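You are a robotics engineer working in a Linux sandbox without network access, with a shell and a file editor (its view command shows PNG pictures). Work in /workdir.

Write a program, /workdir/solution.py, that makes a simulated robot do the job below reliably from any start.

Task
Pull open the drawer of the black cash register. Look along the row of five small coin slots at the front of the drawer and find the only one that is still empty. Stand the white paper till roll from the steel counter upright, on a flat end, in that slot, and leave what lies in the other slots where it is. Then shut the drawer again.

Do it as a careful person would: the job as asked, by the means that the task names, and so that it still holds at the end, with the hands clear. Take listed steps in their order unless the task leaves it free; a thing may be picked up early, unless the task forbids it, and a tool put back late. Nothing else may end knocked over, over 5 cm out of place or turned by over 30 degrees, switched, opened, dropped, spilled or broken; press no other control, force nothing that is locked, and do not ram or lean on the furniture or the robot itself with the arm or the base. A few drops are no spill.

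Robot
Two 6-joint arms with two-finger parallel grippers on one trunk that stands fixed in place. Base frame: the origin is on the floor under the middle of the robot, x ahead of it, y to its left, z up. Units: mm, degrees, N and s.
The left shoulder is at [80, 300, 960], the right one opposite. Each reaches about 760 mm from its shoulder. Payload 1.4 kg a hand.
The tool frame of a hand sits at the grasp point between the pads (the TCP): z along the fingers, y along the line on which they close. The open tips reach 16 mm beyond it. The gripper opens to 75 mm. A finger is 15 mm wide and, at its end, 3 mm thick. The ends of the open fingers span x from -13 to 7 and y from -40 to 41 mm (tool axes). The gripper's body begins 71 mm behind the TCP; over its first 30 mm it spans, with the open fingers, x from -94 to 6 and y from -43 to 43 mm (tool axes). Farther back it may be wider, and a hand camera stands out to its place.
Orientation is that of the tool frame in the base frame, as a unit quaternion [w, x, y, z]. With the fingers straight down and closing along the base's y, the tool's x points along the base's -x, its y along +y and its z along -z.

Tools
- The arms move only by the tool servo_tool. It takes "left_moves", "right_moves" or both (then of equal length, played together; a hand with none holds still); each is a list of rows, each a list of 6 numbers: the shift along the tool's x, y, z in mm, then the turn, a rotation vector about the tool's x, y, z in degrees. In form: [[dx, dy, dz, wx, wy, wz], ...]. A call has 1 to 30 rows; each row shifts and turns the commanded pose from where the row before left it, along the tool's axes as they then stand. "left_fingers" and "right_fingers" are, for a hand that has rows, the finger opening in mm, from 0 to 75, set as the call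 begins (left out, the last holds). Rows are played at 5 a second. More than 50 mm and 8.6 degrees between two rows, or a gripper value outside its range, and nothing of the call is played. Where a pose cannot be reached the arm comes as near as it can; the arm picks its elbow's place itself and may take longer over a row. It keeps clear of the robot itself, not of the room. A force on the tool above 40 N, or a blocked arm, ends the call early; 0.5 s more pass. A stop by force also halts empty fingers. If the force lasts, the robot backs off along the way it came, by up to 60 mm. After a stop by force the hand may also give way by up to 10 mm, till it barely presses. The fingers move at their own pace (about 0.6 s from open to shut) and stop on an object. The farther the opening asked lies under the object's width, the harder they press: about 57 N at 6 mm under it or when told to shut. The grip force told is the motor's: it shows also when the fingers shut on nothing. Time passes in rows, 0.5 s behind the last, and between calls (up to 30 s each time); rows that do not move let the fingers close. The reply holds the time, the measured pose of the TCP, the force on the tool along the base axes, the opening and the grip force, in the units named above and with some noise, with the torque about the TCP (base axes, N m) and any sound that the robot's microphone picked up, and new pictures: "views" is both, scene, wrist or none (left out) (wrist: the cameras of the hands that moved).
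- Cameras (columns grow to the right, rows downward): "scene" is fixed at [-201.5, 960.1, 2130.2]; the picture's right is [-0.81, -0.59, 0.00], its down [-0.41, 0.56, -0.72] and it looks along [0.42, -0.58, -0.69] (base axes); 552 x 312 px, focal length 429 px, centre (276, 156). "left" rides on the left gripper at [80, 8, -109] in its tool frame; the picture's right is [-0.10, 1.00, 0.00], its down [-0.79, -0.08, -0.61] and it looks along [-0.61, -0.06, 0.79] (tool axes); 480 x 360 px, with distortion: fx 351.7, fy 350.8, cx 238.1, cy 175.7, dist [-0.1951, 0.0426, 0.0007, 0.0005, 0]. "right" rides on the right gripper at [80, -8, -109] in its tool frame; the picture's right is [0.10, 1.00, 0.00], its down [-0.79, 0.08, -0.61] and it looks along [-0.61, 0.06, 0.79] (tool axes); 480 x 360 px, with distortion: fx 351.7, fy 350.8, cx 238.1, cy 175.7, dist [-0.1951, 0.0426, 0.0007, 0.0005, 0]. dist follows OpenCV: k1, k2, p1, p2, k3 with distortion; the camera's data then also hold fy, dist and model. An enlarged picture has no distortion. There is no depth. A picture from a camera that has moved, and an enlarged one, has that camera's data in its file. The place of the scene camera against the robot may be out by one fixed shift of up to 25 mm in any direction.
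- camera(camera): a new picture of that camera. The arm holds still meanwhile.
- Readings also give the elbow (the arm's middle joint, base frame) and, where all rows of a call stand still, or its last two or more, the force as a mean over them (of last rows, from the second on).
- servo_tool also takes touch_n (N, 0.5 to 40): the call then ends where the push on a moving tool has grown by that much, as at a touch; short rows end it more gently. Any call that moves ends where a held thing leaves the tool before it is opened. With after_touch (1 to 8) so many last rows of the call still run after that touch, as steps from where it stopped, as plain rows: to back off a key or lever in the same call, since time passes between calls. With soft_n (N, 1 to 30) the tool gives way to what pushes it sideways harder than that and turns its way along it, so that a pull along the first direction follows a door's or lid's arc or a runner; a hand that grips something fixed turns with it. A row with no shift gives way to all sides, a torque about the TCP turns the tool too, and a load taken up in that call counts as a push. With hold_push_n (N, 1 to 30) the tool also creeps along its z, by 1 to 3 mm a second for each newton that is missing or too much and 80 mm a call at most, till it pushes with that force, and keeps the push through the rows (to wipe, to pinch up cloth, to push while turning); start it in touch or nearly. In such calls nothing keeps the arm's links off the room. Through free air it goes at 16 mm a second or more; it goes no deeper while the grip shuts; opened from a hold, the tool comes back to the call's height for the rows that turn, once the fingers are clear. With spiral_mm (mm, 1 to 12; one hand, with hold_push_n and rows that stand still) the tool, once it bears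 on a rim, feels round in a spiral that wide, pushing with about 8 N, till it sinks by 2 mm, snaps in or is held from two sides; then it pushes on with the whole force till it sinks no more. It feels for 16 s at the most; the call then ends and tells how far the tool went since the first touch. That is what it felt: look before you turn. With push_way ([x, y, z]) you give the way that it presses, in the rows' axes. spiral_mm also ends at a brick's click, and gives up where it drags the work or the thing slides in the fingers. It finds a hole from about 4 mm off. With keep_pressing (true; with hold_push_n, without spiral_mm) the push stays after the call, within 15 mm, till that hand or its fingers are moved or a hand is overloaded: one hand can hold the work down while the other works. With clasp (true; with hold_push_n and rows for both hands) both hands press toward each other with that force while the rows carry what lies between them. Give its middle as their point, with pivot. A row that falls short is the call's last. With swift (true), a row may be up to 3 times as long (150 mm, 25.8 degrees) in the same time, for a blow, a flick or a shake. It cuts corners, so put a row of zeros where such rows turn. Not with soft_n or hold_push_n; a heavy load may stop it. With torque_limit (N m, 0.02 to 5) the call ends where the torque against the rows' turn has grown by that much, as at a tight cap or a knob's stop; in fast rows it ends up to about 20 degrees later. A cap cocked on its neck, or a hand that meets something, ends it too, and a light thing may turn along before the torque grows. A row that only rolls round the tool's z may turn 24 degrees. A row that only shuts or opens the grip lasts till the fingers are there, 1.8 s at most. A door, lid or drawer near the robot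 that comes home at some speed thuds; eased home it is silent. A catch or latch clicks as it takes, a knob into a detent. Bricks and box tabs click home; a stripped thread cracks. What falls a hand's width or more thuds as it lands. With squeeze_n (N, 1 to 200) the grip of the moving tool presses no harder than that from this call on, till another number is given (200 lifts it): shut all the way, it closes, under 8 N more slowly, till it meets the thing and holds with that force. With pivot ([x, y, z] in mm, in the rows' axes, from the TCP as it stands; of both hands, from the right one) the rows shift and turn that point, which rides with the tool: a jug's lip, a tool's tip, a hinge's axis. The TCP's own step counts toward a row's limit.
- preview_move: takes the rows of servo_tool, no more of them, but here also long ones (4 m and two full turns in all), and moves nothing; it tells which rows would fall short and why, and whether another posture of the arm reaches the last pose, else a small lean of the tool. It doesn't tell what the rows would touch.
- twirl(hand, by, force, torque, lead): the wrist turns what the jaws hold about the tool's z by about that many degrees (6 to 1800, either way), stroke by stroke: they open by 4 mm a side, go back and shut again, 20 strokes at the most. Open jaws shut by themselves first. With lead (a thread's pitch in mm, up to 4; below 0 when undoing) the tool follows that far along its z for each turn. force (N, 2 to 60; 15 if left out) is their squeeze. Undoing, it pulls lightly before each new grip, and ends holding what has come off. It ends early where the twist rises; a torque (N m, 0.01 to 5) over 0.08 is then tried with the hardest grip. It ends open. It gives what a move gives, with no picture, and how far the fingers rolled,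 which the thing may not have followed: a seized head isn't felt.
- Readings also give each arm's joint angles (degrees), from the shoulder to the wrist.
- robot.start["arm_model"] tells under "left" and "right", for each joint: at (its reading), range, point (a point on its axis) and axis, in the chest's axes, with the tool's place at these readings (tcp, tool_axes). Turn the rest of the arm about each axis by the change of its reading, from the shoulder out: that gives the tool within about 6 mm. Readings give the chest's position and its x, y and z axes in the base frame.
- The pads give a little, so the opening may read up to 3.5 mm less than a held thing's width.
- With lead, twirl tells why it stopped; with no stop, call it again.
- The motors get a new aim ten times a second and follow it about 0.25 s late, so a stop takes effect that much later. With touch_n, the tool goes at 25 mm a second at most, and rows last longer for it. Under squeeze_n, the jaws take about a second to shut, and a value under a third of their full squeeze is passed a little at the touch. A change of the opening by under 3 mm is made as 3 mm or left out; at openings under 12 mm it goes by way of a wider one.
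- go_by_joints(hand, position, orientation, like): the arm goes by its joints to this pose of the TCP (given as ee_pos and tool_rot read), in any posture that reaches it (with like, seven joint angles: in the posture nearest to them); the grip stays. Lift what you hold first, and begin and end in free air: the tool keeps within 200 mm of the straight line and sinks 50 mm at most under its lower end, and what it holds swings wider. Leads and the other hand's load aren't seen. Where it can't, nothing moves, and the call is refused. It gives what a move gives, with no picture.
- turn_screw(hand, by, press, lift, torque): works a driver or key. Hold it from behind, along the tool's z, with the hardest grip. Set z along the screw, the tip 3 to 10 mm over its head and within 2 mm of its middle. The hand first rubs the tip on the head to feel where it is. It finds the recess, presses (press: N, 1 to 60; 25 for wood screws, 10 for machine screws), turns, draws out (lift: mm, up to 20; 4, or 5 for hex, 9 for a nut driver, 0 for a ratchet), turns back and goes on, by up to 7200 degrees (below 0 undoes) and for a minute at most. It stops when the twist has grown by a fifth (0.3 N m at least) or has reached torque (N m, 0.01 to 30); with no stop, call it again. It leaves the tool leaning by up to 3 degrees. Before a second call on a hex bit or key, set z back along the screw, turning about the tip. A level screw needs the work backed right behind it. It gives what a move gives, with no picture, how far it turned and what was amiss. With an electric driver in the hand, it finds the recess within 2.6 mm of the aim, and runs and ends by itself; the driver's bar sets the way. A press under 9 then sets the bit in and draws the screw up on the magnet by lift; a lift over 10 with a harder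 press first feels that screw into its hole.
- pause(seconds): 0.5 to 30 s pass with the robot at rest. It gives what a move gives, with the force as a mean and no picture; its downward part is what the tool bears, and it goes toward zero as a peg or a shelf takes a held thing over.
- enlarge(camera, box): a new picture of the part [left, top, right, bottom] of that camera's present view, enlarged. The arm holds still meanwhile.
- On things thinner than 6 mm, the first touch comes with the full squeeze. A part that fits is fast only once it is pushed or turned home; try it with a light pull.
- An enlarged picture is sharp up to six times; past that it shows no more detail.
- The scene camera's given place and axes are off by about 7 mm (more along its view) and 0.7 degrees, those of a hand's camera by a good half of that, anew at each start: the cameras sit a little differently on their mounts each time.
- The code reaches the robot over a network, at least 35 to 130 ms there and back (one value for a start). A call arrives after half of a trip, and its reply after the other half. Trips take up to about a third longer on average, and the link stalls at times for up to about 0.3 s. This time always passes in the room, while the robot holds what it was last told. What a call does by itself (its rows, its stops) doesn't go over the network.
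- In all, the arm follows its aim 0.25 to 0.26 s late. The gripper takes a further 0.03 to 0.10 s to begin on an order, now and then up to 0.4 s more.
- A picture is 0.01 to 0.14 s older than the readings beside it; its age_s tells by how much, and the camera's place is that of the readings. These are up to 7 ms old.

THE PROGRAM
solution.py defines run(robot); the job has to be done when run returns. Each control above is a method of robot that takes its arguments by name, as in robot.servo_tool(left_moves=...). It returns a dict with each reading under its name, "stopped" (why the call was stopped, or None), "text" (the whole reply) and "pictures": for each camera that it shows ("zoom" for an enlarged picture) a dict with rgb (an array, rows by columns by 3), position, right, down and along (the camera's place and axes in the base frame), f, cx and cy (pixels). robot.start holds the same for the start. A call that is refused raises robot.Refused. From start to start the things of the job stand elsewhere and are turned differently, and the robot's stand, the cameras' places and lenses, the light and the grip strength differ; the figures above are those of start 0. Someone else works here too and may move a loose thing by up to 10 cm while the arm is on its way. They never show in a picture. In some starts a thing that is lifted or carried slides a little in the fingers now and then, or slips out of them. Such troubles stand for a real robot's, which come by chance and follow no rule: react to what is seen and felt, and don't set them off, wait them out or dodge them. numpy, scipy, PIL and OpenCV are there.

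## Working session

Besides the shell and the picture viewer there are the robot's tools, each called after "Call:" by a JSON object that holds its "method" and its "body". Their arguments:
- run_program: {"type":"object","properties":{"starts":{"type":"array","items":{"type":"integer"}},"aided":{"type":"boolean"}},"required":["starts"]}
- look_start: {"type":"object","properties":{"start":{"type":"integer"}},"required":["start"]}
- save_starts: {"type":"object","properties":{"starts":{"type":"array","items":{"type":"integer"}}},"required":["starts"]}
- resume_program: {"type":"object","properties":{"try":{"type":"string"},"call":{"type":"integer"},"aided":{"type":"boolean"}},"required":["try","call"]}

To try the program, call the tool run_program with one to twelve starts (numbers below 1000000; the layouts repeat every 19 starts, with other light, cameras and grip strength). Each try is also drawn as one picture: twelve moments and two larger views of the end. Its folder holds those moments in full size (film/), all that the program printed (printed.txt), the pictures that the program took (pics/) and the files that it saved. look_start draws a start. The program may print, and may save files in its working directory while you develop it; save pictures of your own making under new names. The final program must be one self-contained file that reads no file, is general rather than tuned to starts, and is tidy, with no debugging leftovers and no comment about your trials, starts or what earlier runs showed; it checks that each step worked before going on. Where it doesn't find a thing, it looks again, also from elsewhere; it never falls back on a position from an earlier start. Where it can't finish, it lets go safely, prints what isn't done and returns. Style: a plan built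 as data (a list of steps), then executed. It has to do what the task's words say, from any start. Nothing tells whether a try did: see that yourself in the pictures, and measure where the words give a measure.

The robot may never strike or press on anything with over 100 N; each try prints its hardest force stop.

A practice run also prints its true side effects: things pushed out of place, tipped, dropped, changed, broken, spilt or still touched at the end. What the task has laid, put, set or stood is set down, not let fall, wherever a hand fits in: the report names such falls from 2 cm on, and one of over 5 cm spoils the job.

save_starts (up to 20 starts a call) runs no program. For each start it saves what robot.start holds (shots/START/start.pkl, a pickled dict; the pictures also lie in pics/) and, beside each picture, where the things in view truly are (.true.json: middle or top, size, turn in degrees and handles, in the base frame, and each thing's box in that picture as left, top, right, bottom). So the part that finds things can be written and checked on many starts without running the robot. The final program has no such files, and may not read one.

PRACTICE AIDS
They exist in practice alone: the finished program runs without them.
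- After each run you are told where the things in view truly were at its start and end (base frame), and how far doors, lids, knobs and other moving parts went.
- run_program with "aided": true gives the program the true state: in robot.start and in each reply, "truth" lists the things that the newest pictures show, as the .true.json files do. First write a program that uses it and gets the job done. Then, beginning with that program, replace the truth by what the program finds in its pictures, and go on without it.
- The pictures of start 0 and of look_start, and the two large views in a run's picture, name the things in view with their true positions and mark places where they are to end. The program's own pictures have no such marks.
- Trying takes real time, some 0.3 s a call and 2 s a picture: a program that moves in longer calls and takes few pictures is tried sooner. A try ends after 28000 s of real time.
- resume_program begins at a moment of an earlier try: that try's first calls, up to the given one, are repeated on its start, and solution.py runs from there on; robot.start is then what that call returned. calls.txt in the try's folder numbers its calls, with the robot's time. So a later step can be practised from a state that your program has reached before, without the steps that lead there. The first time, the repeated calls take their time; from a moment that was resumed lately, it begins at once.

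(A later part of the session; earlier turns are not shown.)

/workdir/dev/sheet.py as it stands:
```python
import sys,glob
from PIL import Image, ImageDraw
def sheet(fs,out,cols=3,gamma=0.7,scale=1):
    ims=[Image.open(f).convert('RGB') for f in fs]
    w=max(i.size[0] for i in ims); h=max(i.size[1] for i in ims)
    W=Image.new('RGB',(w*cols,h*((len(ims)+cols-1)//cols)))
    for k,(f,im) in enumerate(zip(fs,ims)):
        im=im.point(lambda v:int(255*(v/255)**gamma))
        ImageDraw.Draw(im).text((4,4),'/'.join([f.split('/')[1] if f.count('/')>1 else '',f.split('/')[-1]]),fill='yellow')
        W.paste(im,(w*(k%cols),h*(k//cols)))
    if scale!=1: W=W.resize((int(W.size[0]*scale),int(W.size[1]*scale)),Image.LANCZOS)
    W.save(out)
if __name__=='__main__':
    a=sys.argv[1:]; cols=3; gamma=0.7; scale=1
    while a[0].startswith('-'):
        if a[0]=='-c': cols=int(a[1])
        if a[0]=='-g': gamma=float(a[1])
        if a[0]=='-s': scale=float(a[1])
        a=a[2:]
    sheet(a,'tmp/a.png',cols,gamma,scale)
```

View /workdir/tmp/a.png

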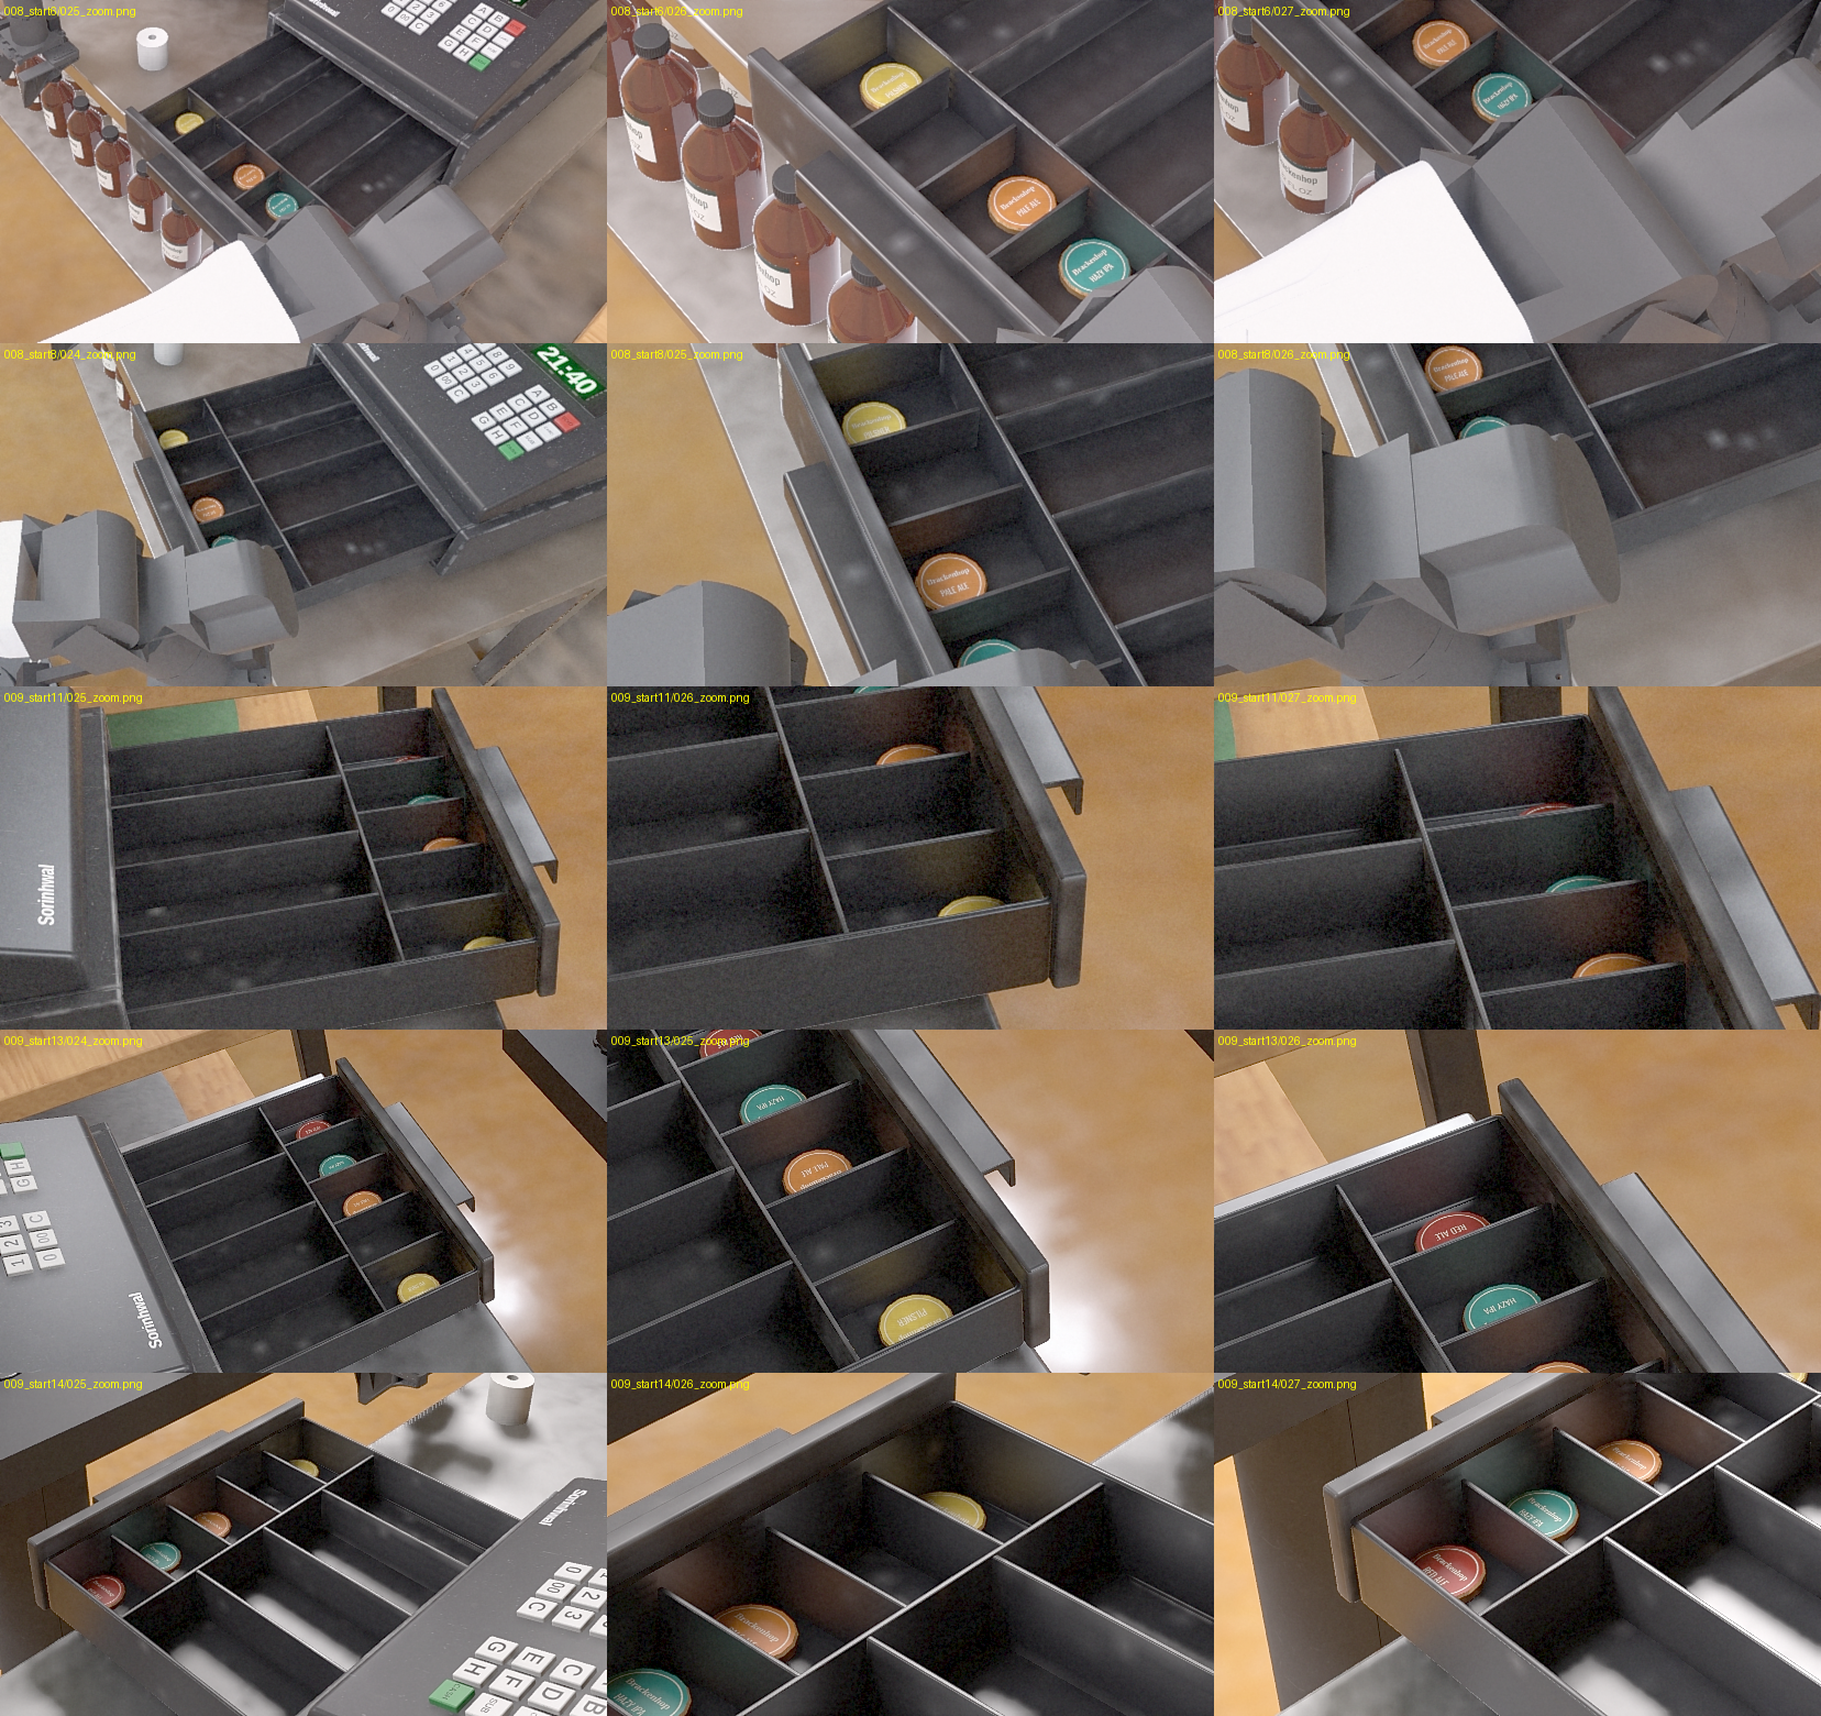

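```bash
cd /workdir; cat > dev/ba.py <<'EOF'
import numpy as np, json, glob
from scipy.optimize import least_squares
from scipy.spatial.transform import Rotation as Rot
runs=['008_start6','008_start8','009_start11','009_start13','009_start14']
H={0:(706,-100,276.9),1:(706,-150,276.3),2:(706,-100,277.8),3:(656,-150,244.0),4:(706,-100,271.2)}
tokx={0:539,1:503,2:492,3:498,4:498}
cams={}
for r,n in enumerate(runs):
    for c,f in enumerate(sorted(glob.glob(f'runs/{n}/pics/*_zoom.json'))[3:6]): cams[r,c]=json.load(open(f))
P0=dict(xf0=18,xf1=30,wf=165,zf0=908,zf1=975,xh=-10,wh=80,zh1=965,zh0=945,ws=157,zs=965,xs=32,xc=130,zc=962,xd=42,zd=955,pitch=62.4,zl=960,pl=78,xdb=129)
def pt(n,p,r):
    k,*a=n
    if k=='cross': v=(p['xc'],a[0]*(p['ws']-1),p['zc'])
    if k=='side': v=(p['xs'],a[0]*p['ws'],p['zs'])
    if k=='sb': v=(p['xdb'],a[0]*p['pitch'],p['zd'])
    if k=='sf': v=(p['xd'],a[0]*p['pitch'],p['zd'])
    if k=='long': v=(p['xc']+1,a[0]*p['pl'],p['zl'])
    if k=='pi': v=(p['xf1'],a[0]*p['wf'],p['zf1'])
    if k=='po': v=(p['xf0'],a[0]*p['wf'],p['zf1'])
    if k=='pb': v=(p['xf0'],a[0]*p['wf'],p['zf0'])
    if k=='hf': v=(p['xh'],a[0]*p['wh'],p['zh1'])
    if k=='hl': v=(p['xh'],a[0]*p['wh'],p['zh0'])
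    if k=='hb': v=(p['xf0'],a[0]*p['wh'],p['zh1'])
    hx,hy,o=H[r]
    if k=='tok': return np.array([tokx[r],hy+a[0]*62.4,930])
    if k=='green': return np.array([hx+121,hy-119,1055])
    if k=='red': return np.array([hx+189,hy-119,1077])
    return np.array(v)+[hx-o,hy,0]
O=[(('cross',-1),327,727),(('cross',1),402,959),(('side',-1),432,709),(('side',1),535,940),
(('sb',1.5),827,861),(('sf',1.5),1003,829),(('sb',.5),797,784),(('sf',.5),968,754),(('sb',-.5),775,711),(('cross',1),847,931),(('long',1),808,830),(('long',0),778,735),(('pi',1),1058,876),(('po',1),1086,873),(('pb',1),1080,985),(('hf',1),1082,780),(('hl',1),1080,813),(('hb',1),1046,783),(('side',1),1049,898),
(('cross',-1),1397,751),(('side',-1),1587,717),(('sb',-1.5),1429,832),(('sf',-1.5),1611,804),(('sb',-.5),1456,908),(('sf',-.5),1648,882),(('sb',.5),1481,994),(('sf',.5),1683,964),(('long',-1),1422,841),(('long',0),1453,941),(('hf',-1),1711,787),(('hb',-1),1671,791),(('hf',1),1818,995),
(('sb',1.5),812,1283),(('sf',1.5),958,1219),(('sb',.5),767,1207),(('sf',.5),906,1150),(('sb',-.5),724,1137),(('sf',-.5),857,1082),(('cross',1),853,1349),(('long',1),790,1264),(('long',0),732,1171),(('long',-1),682,1081),(('pi',1),1025,1268),(('po',1),1049,1258),(('pb',1),1049,1338),(('hf',1),1014,1161),(('hl',1),1014,1184),(('hb',1),983,1173),(('side',1),1018,1289),
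(('cross',-1),1338,1187),(('side',-1),1501,1116),(('pi',-1),1499,1084),(('po',-1),1517,1079),(('sb',-1.5),1381,1264),(('sf',-1.5),1551,1205),(('sb',-.5),1428,1343),(('sf',-.5),1606,1279),(('hf',-1),1635,1173),(('hb',-1),1601,1185),(('long',-1),1390,1280),
(('cross',1),1103,1484),(('side',1),953,1403),(('sf',1.5),865,1473),(('sf',.5),765,1530),(('long',1),995,1560),(('long',0),868,1640),
(('cross',-1),1481,1617),(('side',-1),1355,1525),(('sf',-1.5),1465,1479),(('sf',-.5),1556,1428),(('sf',.5),1640,1380),(('long',-1),1607,1540),(('long',0),1714,1466),(('po',-1),1325,1488),(('pi',-1),1337,1500),
(('tok',2),915,1323),(('tok',-2),1449,1572),(('tok',-1),1542,1514),(('tok',0),1022,203),(('tok',-1),1095,267),(('tok',0),951,580),(('tok',-1),773,1110),(('tok',0),816,1176),
(('sb',1.5),977,411),(('sf',1.5),850,443),(('sb',.5),1018,487),(('sf',.5),888,526),(('sb',-.5),1060,573),(('sf',-.5),934,614),(('long',1),1000,425),(('long',0),1046,523),(('long',-1),1110,631),(('hf',1),785,475),(('hb',1),823,463),
(('cross',1),887,8),(('sb',1.5),951,69),(('sf',1.5),846,130),(('sb',.5),1016,129),(('sf',.5),916,187),(('sb',-.5),1090,189),(('sf',-.5),993,252),(('long',1),972,73),(('long',0),1058,145),(('long',-1),1152,222),(('side',1),783,66),(('hf',1),797,168),(('hb',1),825,152),(('po',1),749,55),(('pi',1),764,48),
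(('green',),512,449),(('red',),567,421),(('green',),479,62),(('red',),516,27),(('green',),449,1694),(('green',),10,1152)]
keys=list(P0)
def res(x):
    p=dict(zip(keys,x)); e=x[len(keys):].reshape(5,6); out=[]
    for n,X,Y in O:
        c,r=int(X/607.2),int(Y/343.2); cam=cams[r,c]
        uv=np.array([X/1.1-552*c,Y/1.1-312*r])
        R=Rot.from_rotvec(np.radians(e[r,3:])).as_matrix()@np.c_[cam['right'],cam['down'],cam['along']]
        v=(pt(n,p,r)-cam['position']-e[r,:3])@R
        out+=list((v[:2]/v[2]*cam['f']+[cam['cx'],cam['cy']]-uv)/1.5)
    return np.r_[out,(e[:,:3]/15).ravel(),(e[:,3:]/.7).ravel()]
r=least_squares(res,np.r_[list(P0.values()),np.zeros(30)],loss='soft_l1')
sd=np.sqrt(np.diag(np.linalg.inv(r.jac.T@r.jac)))
for k,v,s in zip(keys,r.x,sd): print(k,round(v,1),'+-',round(s,1),end='; ')
print(); print(r.x[len(keys):].reshape(5,6).round(1)); print(np.median(np.abs(r.fun))*1.5)
f=r.fun[:2*len(O)].reshape(-1,2)*1.5
for o,e in zip(O,f):
    if np.abs(e).max()>4: print(o,e.round(1))
EOF
python3 dev/ba.py
```

```text
xf0 21.5 +- 0.9; xf1 35.7 +- 0.9; wf 161.5 +- 0.9; zf0 913.9 +- 1.6; zf1 984.2 +- 1.0; xh -1.4 +- 0.8; wh 80.5 +- 0.6; zh1 970.5 +- 1.0; zh0 949.4 +- 1.3; ws 156.4 +- 0.9; zs 968.2 +- 1.0; xs 39.4 +- 0.8; xc 132.4 +- 0.6; zc 965.5 +- 1.0; xd 42.5 +- 0.7; zd 958.7 +- 0.8; pitch 62.5 +- 0.4; zl 964.2 +- 0.8; pl 77.8 +- 0.6; xdb 128.2 +- 0.6; 
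[[ -6.6 -25.   -5.    0.3  -0.9   0.1]
 [  7.4 -25.6   1.    0.    0.8   0.1]
 [ 16.6   9.2  -4.2   0.1   0.6   0.9]
 [-14.2 -13.9 -14.8  -0.7   0.1   0.1]
 [ 28.2  -5.8   4.4  -0.4  -0.3   0.6]]
1.2767131535947271
(('sb', 0.5), 797, 784) [ 2.9 -4.5]
(('cross', 1), 847, 931) [-2.4  4.9]
(('hb', 1), 1046, 783) [-8.4  3.3]
(('hb', -1), 1671, 791) [-6.8  1.5]
(('cross', 1), 853, 1349) [ 2.2 11.9]
(('hb', 1), 983, 1173) [-5.7  2.1]
(('po', -1), 1517, 1079) [ 7.2 -0.9]
(('sb', -1.5), 1381, 1264) [9.6 1.2]
(('sb', -0.5), 1428, 1343) [11.6  1.6]
(('hb', -1), 1601, 1185) [-5.7  2.4]
(('sf', 1.5), 850, 443) [-1.5  5.3]
(('sb', -0.5), 1060, 573) [ 4.3 -2.5]
(('sf', -0.5), 934, 614) [-9.1  1.1]
(('long', 0), 1046, 523) [ 4.1 -3. ]
(('cross', 1), 887, 8) [ 5.  -1.7]
(('sf', 0.5), 916, 187) [-5.9  6.8]
(('sf', -0.5), 993, 252) [-11.2   8.8]
(('side', 1), 783, 66) [-4.5  0.7]
(('hb', 1), 825, 152) [ 4.1 -2.4]
```

```bash
cd /workdir; python3 -c "
import pickle
L=pickle.load(open('runs/008_start6/log.pkl','rb'))
for t in L:
    if t[4].get('pictures'): print(t[0],t[1],list(t[4]['pictures']))
z=[t for t in L if t[0]=='pad'][0][4]
print(list(z)); print({k:v for k,v in z['pictures']['zoom'].items() if k!='rgb'})
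z=[t for t in L if t[0]=='top_closed'][0][4]
print({k:v for k,v in z['pictures']['right'].items() if k!='rgb'})
"; python3 dev/sheet.py -c 3 -g 0.8 -s 1.1 $(for s in 008_start6 008_start8 009_start11 009_start13 ; do ls runs/$s/pics/*_zoom.png | sed -n '1,3p'; done)
```

```text
scene_pad scene ['zoom']
scene_front scene ['zoom']
top_closed right ['right']
pad right ['zoom']
pre right ['right']
back right ['right']
grip right ['right']
pull right ['right']
top right ['right']
scene_open scene ['zoom']
scene_open_l scene ['zoom']
scene_open_r scene ['zoom']
rollview left ['left']
hover left ['left']
hover left ['left']
['stopped', 'text', '1.84 times; it has an f, cx and cy of its own', 'truth', 'pictures']
{'position': array([ 417.9, -136.9, 1323. ]), 'right': array([ 0.7288, -0.153 ,  0.6674]), 'down': array([-0.2737, -0.9586,  0.0791]), 'along': array([ 0.6277, -0.2403, -0.7405]), 'f': 646.4, 'cx': 31.3, 'cy': 359.6, 'age_s': 0.021}
{'position': array([ 417.7, -136.8, 1322.7]), 'right': array([ 0.7283, -0.1504,  0.6686]), 'down': array([-0.2721, -0.9589,  0.0807]), 'along': array([ 0.629 , -0.2406, -0.7393]), 'f': 351.7, 'cx': 238.1, 'cy': 175.7, 'fy': 350.8, 'dist': array([-0.1951,  0.0426,  0.0007,  0.0005,  0.    ]), 'model': 'radial', 'age_s': 0.018}
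```

View /workdir/tmp/a.png

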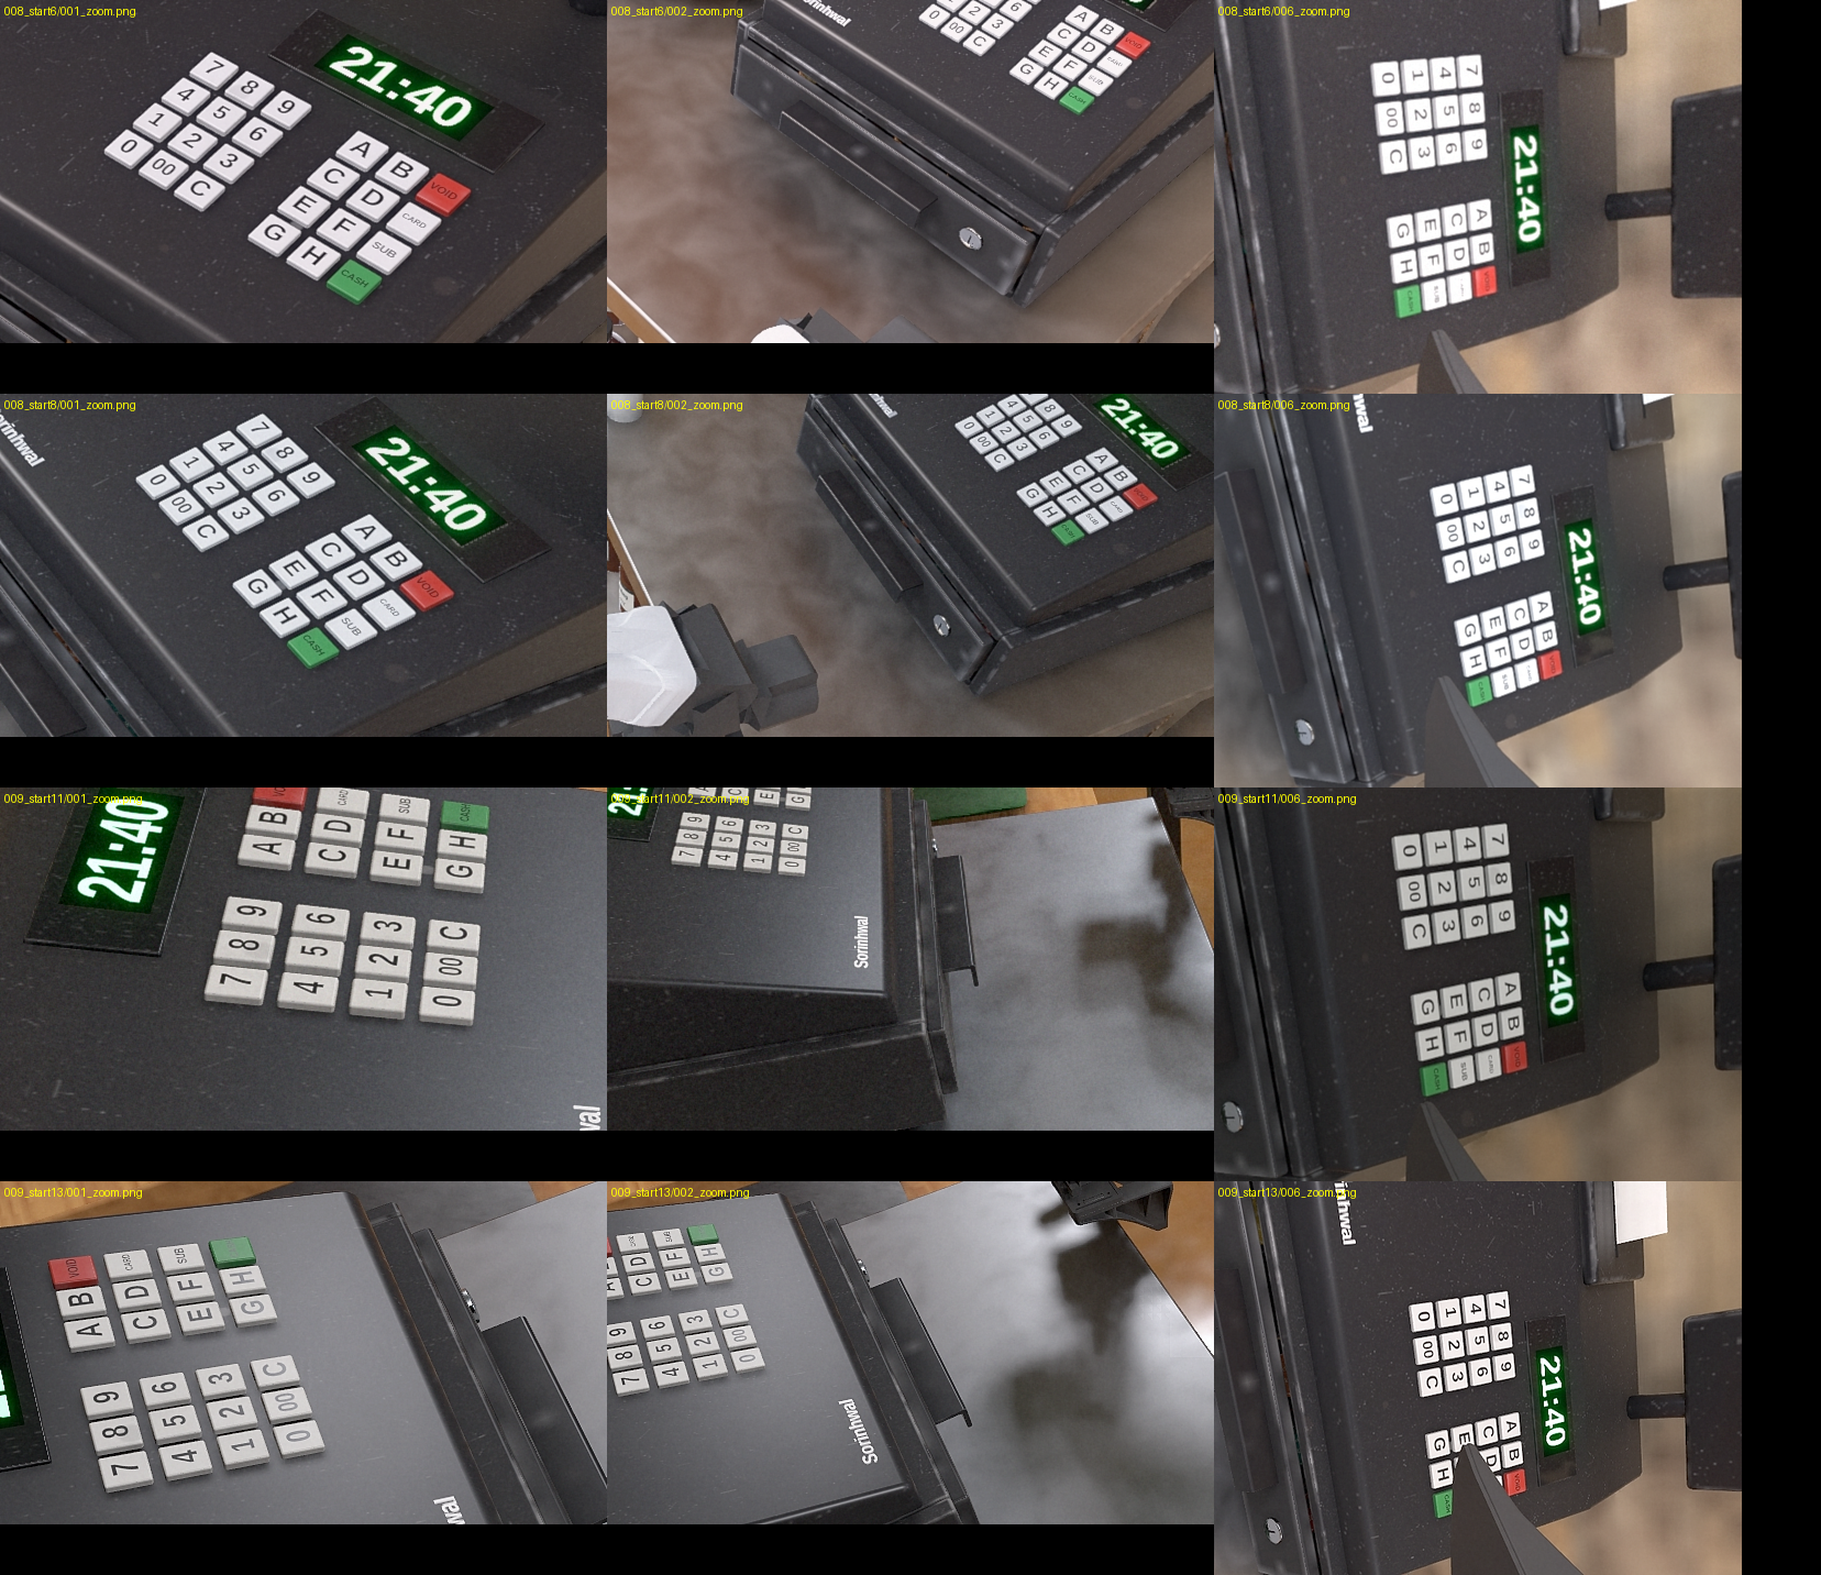

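```bash
cd /workdir; ls; ls dev runs tmp; cat dev/kin.py dev/base.py dev/e5.py
```

```text
dev
pics
runs
shots
solution.py
start0
tmp
dev:
ba.py
base.py
e1.py
e2.py
e3.py
e4.py
e5.py
kin.py
sheet.py
t1.py
t2.py
t3.py

runs:
002_start1
003_start11
003_start12
003_start9
004_start9
005_start9
006_start9
007_start0
007_start1
007_start2
008_start10
008_start2
008_start3
008_start4
008_start5
008_start6
008_start7
008_start8
009_start11
009_start12
009_start13
009_start14
009_start15
009_start16
009_start17
009_start18

tmp:
a.png
all0.png
all1.png
import numpy as np
from scipy.spatial.transform import Rotation as Rot
from scipy.optimize import least_squares
def q2R(q): return Rot.from_quat([q[1],q[2],q[3],q[0]]).as_matrix()
def R2q(R):
    q=Rot.from_matrix(R).as_quat(); return [float(q[3]),float(q[0]),float(q[1]),float(q[2])]
def rv(v): return Rot.from_rotvec(np.radians(v)).as_matrix()
class Kin:
    def __init__(s,start,side):
        m=start['arm_model'][side]
        s.at=np.array(m['at']); s.axis=np.array(m['axis']); s.point=np.array(m['point'])+np.array(start['chest position'])
        s.range=np.array(m['range']); s.tcp=np.array(m['tcp'])+np.array(start['chest position']); s.R=np.array(m['tool_axes']).T
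        u,_,v=np.linalg.svd(s.R); s.R=u@v
        s.idx=[0,1,3,4,5,6]
    def fk(s,q,pts=False):
        R=np.eye(3); t=np.zeros(3); P=[]; A=[]
        for i in s.idx:
            P.append(R@s.point[i]+t); a=s.axis[i]/np.linalg.norm(s.axis[i]); A.append(R@a)
            Ri=rv(a*(q[i]-s.at[i])); ti=s.point[i]-Ri@s.point[i]
            t=R@ti+t; R=R@Ri
        if pts: return R@s.tcp+t,R@s.R,np.array(P),np.array(A)
        return R@s.tcp+t,R@s.R
    def ik(s,p,R,q0=None):
        q0=s.at.copy() if q0 is None else np.array(q0,float)
        def f(x):
            q=q0.copy(); q[s.idx]=x
            pp,RR=s.fk(q)
            return np.r_[pp-p,200*Rot.from_matrix(RR@R.T).as_rotvec()]
        lo,hi=s.range[s.idx].T
        r=least_squares(f,np.clip(q0[s.idx],lo+.1,hi-.1),bounds=(lo,hi))
        q=q0.copy(); q[s.idx]=r.x
        return q,np.linalg.norm(r.fun)
def frame(z,y):
    z=np.array(z,float); z/=np.linalg.norm(z); y=np.array(y,float); y-=z*(y@z); y/=np.linalg.norm(y)
    return np.c_[np.cross(y,z),y,z]
import pickle
np.set_printoptions(precision=1,suppress=True,linewidth=200)
LOG=[]
class Arm:
    def __init__(s,robot,side):
        s.r=robot; s.side=side; s.last=robot.start
        s.p,s.R=s.meas()
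    def meas(s): return np.array(s.last[s.side+'_ee_pos']),q2R(s.last[s.side+'_tool_rot'])
    def rows(s,p,R,step=40,astep=7):
        d=np.array(p,float)-s.p; w=Rot.from_matrix(s.R.T@R).as_rotvec()
        n=max(1,int(np.ceil(max(np.linalg.norm(d)/step,np.degrees(np.linalg.norm(w))/astep))))
        out=[]
        for i in range(n):
            Ri=s.R@Rot.from_rotvec(w*i/n).as_matrix()
            out.append([float(v) for v in np.r_[Ri.T@d/n,np.degrees(w)/n]])
        s.p=np.array(p,float); s.R=R
        return out
    def go(s,p,R=None,step=40,astep=7,fingers=None,still=0,tag='',**kw):
        R=s.R if R is None else R
        rows=s.rows(p,R,step,astep)+[[0]*6]*still
        while rows:
            a={s.side+'_moves':rows[:30]}; rows=rows[30:]
            if fingers is not None: a[s.side+'_fingers']=fingers
            k=dict(kw)
            if rows: k.pop('views',None)
            s.last=s.r.servo_tool(**a,**k)
        s.report(tag)
        return s.last
    def report(s,tag=''):
        r=s.last; p,R=s.meas()
        print(tag,s.side,'t',r['time_s'],'cmd',s.p,'err',p-s.p,'rot',np.degrees(Rot.from_matrix(R@s.R.T).as_rotvec()),'F',r[s.side+'_contact_force'],'open',r[s.side+'_opening'],r[s.side+'_grip_force'],'q',r[s.side+'_joint angles'],r['stopped'])
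        LOG.append((tag,s.side,s.p.copy(),s.R.copy(),r))
def save():
    pickle.dump(LOG,open('log.pkl','wb'))
def slant(az,pitch,roll=0):
    a,t=np.radians([az,pitch])
    return frame([np.cos(t)*np.cos(a),np.cos(t)*np.sin(a),-np.sin(t)],[-np.sin(a),np.cos(a),0])@rv([0,0,roll])
def thing(r,name):
    return [x for x in r['truth'] if name in x['name']][0]
def go_q(A,q,fingers=None,tag='',**kw):
    K=A.K; q0,_=K.ik(A.p,A.R,A.last[A.side+'_joint angles']); q=np.array(q,float)
    n=1
    while True:
        W=[K.fk(q0+(q-q0)*i/n) for i in range(n+1)]
        if all(np.linalg.norm(a[0]-b[0])<42 and Rot.from_matrix(a[1].T@b[1]).magnitude()<np.radians(7.5) for a,b in zip(W,W[1:])): break
        n+=1
    rows=[]
    for p,R in W[1:]: rows+=A.rows(p,R,49,8.5)
    while rows:
        a={A.side+'_moves':rows[:30]}; rows=rows[30:]
        if fingers is not None: a[A.side+'_fingers']=fingers
        k=dict(kw)
        if rows: k.pop('views',None)
        A.last=A.r.servo_tool(**a,**k)
    A.report(tag); return A.last
def project(c,P):
    X=(np.atleast_2d(P)-c['position'])@np.c_[c['right'],c['down'],c['along']]; x=X[:,:2]/X[:,2:]
    if 'dist' in c:
        r2=(x**2).sum(1,keepdims=True); x=x*(1+c['dist'][0]*r2+c['dist'][1]*r2**2)
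    return x*c['f']+[c['cx'],c['cy']]
def zoom(robot,name,c,P,m=8,tag=''):
    uv=project(c,P); h,w=c['rgb'].shape[:2]
    lo=np.clip(uv.min(0)-m,0,[w-20,h-20]); hi=np.clip(uv.max(0)+m,lo+20,[w,h])
    r=robot.enlarge(camera=name,box=[int(v) for v in np.r_[lo,hi]])
    LOG.append((tag,name,None,None,r)); return r
def run(robot):
    h=np.array(thing(robot.start,'drawer')['handles'][0])
    A=Arm(robot,'right'); L=Arm(robot,'left'); A.K=Kin(robot.start,'right'); L.K=Kin(robot.start,'left')
    S=robot.start['pictures']['scene']
    pad=h+np.array([[105,70,95],[105,-135,95],[205,70,125],[205,-135,125]])
    zoom(robot,'scene',S,pad,4,tag='scene_pad')
    zoom(robot,'scene',S,h+np.array([[0,170,-50],[0,-170,-50],[60,170,50],[60,-170,50]]),4,tag='scene_front')
    A.go([380,-300,1030],slant(0,75),tag='up')
    r=go_q(A,[5,12,0,58,62,70,109],tag='top_closed',views='wrist')
    zoom(robot,'right',r['pictures']['right'],pad,25,tag='pad')
    q,e=A.K.ik(np.array([h[0]-120,h[1],1010]),slant(0,15,90),[20,30,0,100,-20,110,95])
    go_q(A,q,tag='pre',fingers=56)
    r=A.go([h[0]-30,h[1],950],slant(0,15,90),tag='pre',views='wrist')
    for k in range(4):
        r=A.go([h[0]-10+8*k,h[1],950],step=4,tag='touch')
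    r=A.go(A.p-[4,0,0],tag='back',views='wrist')
    r=A.go(A.p,tag='grip',fingers=0,still=3,views='wrist')
    r=A.go(A.p-[255 if h[0]<680 else 280,0,0],tag='pull',step=15,views='wrist')
    d=thing(r,'drawer'); print(d); H=np.array(d['handles'][0])
    A.go(A.p,fingers=56,still=3,tag='open')
    A.go(A.p-[35,0,0],tag='back')
    A.go(A.p+[0,0,100],slant(10,25,90),tag='up')
    p,R=A.K.fk([10.5,16.6,0,54.4,79.6,62.4,109.4])
    q,e=A.K.ik(p+[(H[0]-426)*0.5,h[1]+110,0],R,[10.5,16.6,0,54.4,79.6,62.4,109.4])
    r=go_q(A,q,tag='top',views='wrist',fingers=75)
    go_q(A,[-15,0,0,90,60,90,0],tag='park')
    row=H+np.array([[0,170,20],[0,-170,20],[140,170,0],[140,-170,0],[0,170,-50],[0,-170,-50]])
    zoom(robot,'scene',S,np.r_[row,h+[[60,170,50],[60,-170,50]]],4,tag='scene_open')
    zoom(robot,'scene',S,row*[1,.5,1]+[0,.5*H[1]+85,0],2,tag='scene_open_l')
    zoom(robot,'scene',S,row*[1,.5,1]+[0,.5*H[1]-85,0],2,tag='scene_open_r')
    L.go([min(L.p[0],370),300,1030],slant(0,70),tag='up')
    r=L.go([380,300,1120],slant(-5,65),tag='rollview',views='wrist')
    s=H+[86,62,0]; az=np.degrees(np.arctan2(s[1]-300,s[0]-60))
    L.go([s[0]-30,s[1]+20,1080],slant(az,50),tag='hover',views='wrist')
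    L.go([s[0],s[1],1040],slant(az,50),tag='hover',views='wrist')
    save()
```

```bash
cd /workdir; cat dev/ba.py; cat dev/sheet.py; nproc; free -g; python3 -c "import cv2,scipy,numpy;print(cv2.__version__,scipy.__version__,numpy.__version__)"
```

```text
import numpy as np, json, glob
from scipy.optimize import least_squares
from scipy.spatial.transform import Rotation as Rot
runs=['008_start6','008_start8','009_start11','009_start13','009_start14']
H={0:(706,-100,276.9),1:(706,-150,276.3),2:(706,-100,277.8),3:(656,-150,244.0),4:(706,-100,271.2)}
tokx={0:539,1:503,2:492,3:498,4:498}
cams={}
for r,n in enumerate(runs):
    for c,f in enumerate(sorted(glob.glob(f'runs/{n}/pics/*_zoom.json'))[3:6]): cams[r,c]=json.load(open(f))
P0=dict(xf0=18,xf1=30,wf=165,zf0=908,zf1=975,xh=-10,wh=80,zh1=965,zh0=945,ws=157,zs=965,xs=32,xc=130,zc=962,xd=42,zd=955,pitch=62.4,zl=960,pl=78,xdb=129)
def pt(n,p,r):
    k,*a=n
    if k=='cross': v=(p['xc'],a[0]*(p['ws']-1),p['zc'])
    if k=='side': v=(p['xs'],a[0]*p['ws'],p['zs'])
    if k=='sb': v=(p['xdb'],a[0]*p['pitch'],p['zd'])
    if k=='sf': v=(p['xd'],a[0]*p['pitch'],p['zd'])
    if k=='long': v=(p['xc']+1,a[0]*p['pl'],p['zl'])
    if k=='pi': v=(p['xf1'],a[0]*p['wf'],p['zf1'])
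    if k=='po': v=(p['xf0'],a[0]*p['wf'],p['zf1'])
    if k=='pb': v=(p['xf0'],a[0]*p['wf'],p['zf0'])
    if k=='hf': v=(p['xh'],a[0]*p['wh'],p['zh1'])
    if k=='hl': v=(p['xh'],a[0]*p['wh'],p['zh0'])
    if k=='hb': v=(p['xf0'],a[0]*p['wh'],p['zh1'])
    hx,hy,o=H[r]
    if k=='tok': return np.array([tokx[r],hy+a[0]*62.4,930])
    if k=='green': return np.array([hx+121,hy-119,1055])
    if k=='red': return np.array([hx+189,hy-119,1077])
    return np.array(v)+[hx-o,hy,0]
O=[(('cross',-1),327,727),(('cross',1),402,959),(('side',-1),432,709),(('side',1),535,940),
(('sb',1.5),827,861),(('sf',1.5),1003,829),(('sb',.5),797,784),(('sf',.5),968,754),(('sb',-.5),775,711),(('cross',1),847,931),(('long',1),808,830),(('long',0),778,735),(('pi',1),1058,876),(('po',1),1086,873),(('pb',1),1080,985),(('hf',1),1082,780),(('hl',1),1080,813),(('hb',1),1046,783),(('side',1),1049,898),
(('cross',-1),1397,751),(('side',-1),1587,717),(('sb',-1.5),1429,832),(('sf',-1.5),1611,804),(('sb',-.5),1456,908),(('sf',-.5),1648,882),(('sb',.5),1481,994),(('sf',.5),1683,964),(('long',-1),1422,841),(('long',0),1453,941),(('hf',-1),1711,787),(('hb',-1),1671,791),(('hf',1),1818,995),
(('sb',1.5),812,1283),(('sf',1.5),958,1219),(('sb',.5),767,1207),(('sf',.5),906,1150),(('sb',-.5),724,1137),(('sf',-.5),857,1082),(('cross',1),853,1349),(('long',1),790,1264),(('long',0),732,1171),(('long',-1),682,1081),(('pi',1),1025,1268),(('po',1),1049,1258),(('pb',1),1049,1338),(('hf',1),1014,1161),(('hl',1),1014,1184),(('hb',1),983,1173),(('side',1),1018,1289),
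(('cross',-1),1338,1187),(('side',-1),1501,1116),(('pi',-1),1499,1084),(('po',-1),1517,1079),(('sb',-1.5),1381,1264),(('sf',-1.5),1551,1205),(('sb',-.5),1428,1343),(('sf',-.5),1606,1279),(('hf',-1),1635,1173),(('hb',-1),1601,1185),(('long',-1),1390,1280),
(('cross',1),1103,1484),(('side',1),953,1403),(('sf',1.5),865,1473),(('sf',.5),765,1530),(('long',1),995,1560),(('long',0),868,1640),
(('cross',-1),1481,1617),(('side',-1),1355,1525),(('sf',-1.5),1465,1479),(('sf',-.5),1556,1428),(('sf',.5),1640,1380),(('long',-1),1607,1540),(('long',0),1714,1466),(('po',-1),1325,1488),(('pi',-1),1337,1500),
(('tok',2),915,1323),(('tok',-2),1449,1572),(('tok',-1),1542,1514),(('tok',0),1022,203),(('tok',-1),1095,267),(('tok',0),951,580),(('tok',-1),773,1110),(('tok',0),816,1176),
(('sb',1.5),977,411),(('sf',1.5),850,443),(('sb',.5),1018,487),(('sf',.5),888,526),(('sb',-.5),1060,573),(('sf',-.5),934,614),(('long',1),1000,425),(('long',0),1046,523),(('long',-1),1110,631),(('hf',1),785,475),(('hb',1),823,463),
(('cross',1),887,8),(('sb',1.5),951,69),(('sf',1.5),846,130),(('sb',.5),1016,129),(('sf',.5),916,187),(('sb',-.5),1090,189),(('sf',-.5),993,252),(('long',1),972,73),(('long',0),1058,145),(('long',-1),1152,222),(('side',1),783,66),(('hf',1),797,168),(('hb',1),825,152),(('po',1),749,55),(('pi',1),764,48),
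(('green',),512,449),(('red',),567,421),(('green',),479,62),(('red',),516,27),(('green',),449,1694),(('green',),10,1152)]
keys=list(P0)
def res(x):
    p=dict(zip(keys,x)); e=x[len(keys):].reshape(5,6); out=[]
    for n,X,Y in O:
        c,r=int(X/607.2),int(Y/343.2); cam=cams[r,c]
        uv=np.array([X/1.1-552*c,Y/1.1-312*r])
        R=Rot.from_rotvec(np.radians(e[r,3:])).as_matrix()@np.c_[cam['right'],cam['down'],cam['along']]
        v=(pt(n,p,r)-cam['position']-e[r,:3])@R
        out+=list((v[:2]/v[2]*cam['f']+[cam['cx'],cam['cy']]-uv)/1.5)
    return np.r_[out,(e[:,:3]/15).ravel(),(e[:,3:]/.7).ravel()]
r=least_squares(res,np.r_[list(P0.values()),np.zeros(30)],loss='soft_l1')
sd=np.sqrt(np.diag(np.linalg.inv(r.jac.T@r.jac)))
for k,v,s in zip(keys,r.x,sd): print(k,round(v,1),'+-',round(s,1),end='; ')
print(); print(r.x[len(keys):].reshape(5,6).round(1)); print(np.median(np.abs(r.fun))*1.5)
f=r.fun[:2*len(O)].reshape(-1,2)*1.5
for o,e in zip(O,f):
    if np.abs(e).max()>4: print(o,e.round(1))
import sys,glob
from PIL import Image, ImageDraw
def sheet(fs,out,cols=3,gamma=0.7,scale=1):
    ims=[Image.open(f).convert('RGB') for f in fs]
    w=max(i.size[0] for i in ims); h=max(i.size[1] for i in ims)
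    W=Image.new('RGB',(w*cols,h*((len(ims)+cols-1)//cols)))
    for k,(f,im) in enumerate(zip(fs,ims)):
        im=im.point(lambda v:int(255*(v/255)**gamma))
        ImageDraw.Draw(im).text((4,4),'/'.join([f.split('/')[1] if f.count('/')>1 else '',f.split('/')[-1]]),fill='yellow')
        W.paste(im,(w*(k%cols),h*(k//cols)))
    if scale!=1: W=W.resize((int(W.size[0]*scale),int(W.size[1]*scale)),Image.LANCZOS)
    W.save(out)
if __name__=='__main__':
    a=sys.argv[1:]; cols=3; gamma=0.7; scale=1
    while a[0].startswith('-'):
        if a[0]=='-c': cols=int(a[1])
        if a[0]=='-g': gamma=float(a[1])
        if a[0]=='-s': scale=float(a[1])
        a=a[2:]
    sheet(a,'tmp/a.png',cols,gamma,scale)
2
               total        used        free      shared  buff/cache   available
Mem:               3           0           3           0           0           3
Swap:              0           0           0
4.12.0 1.16.1 2.3.5
```

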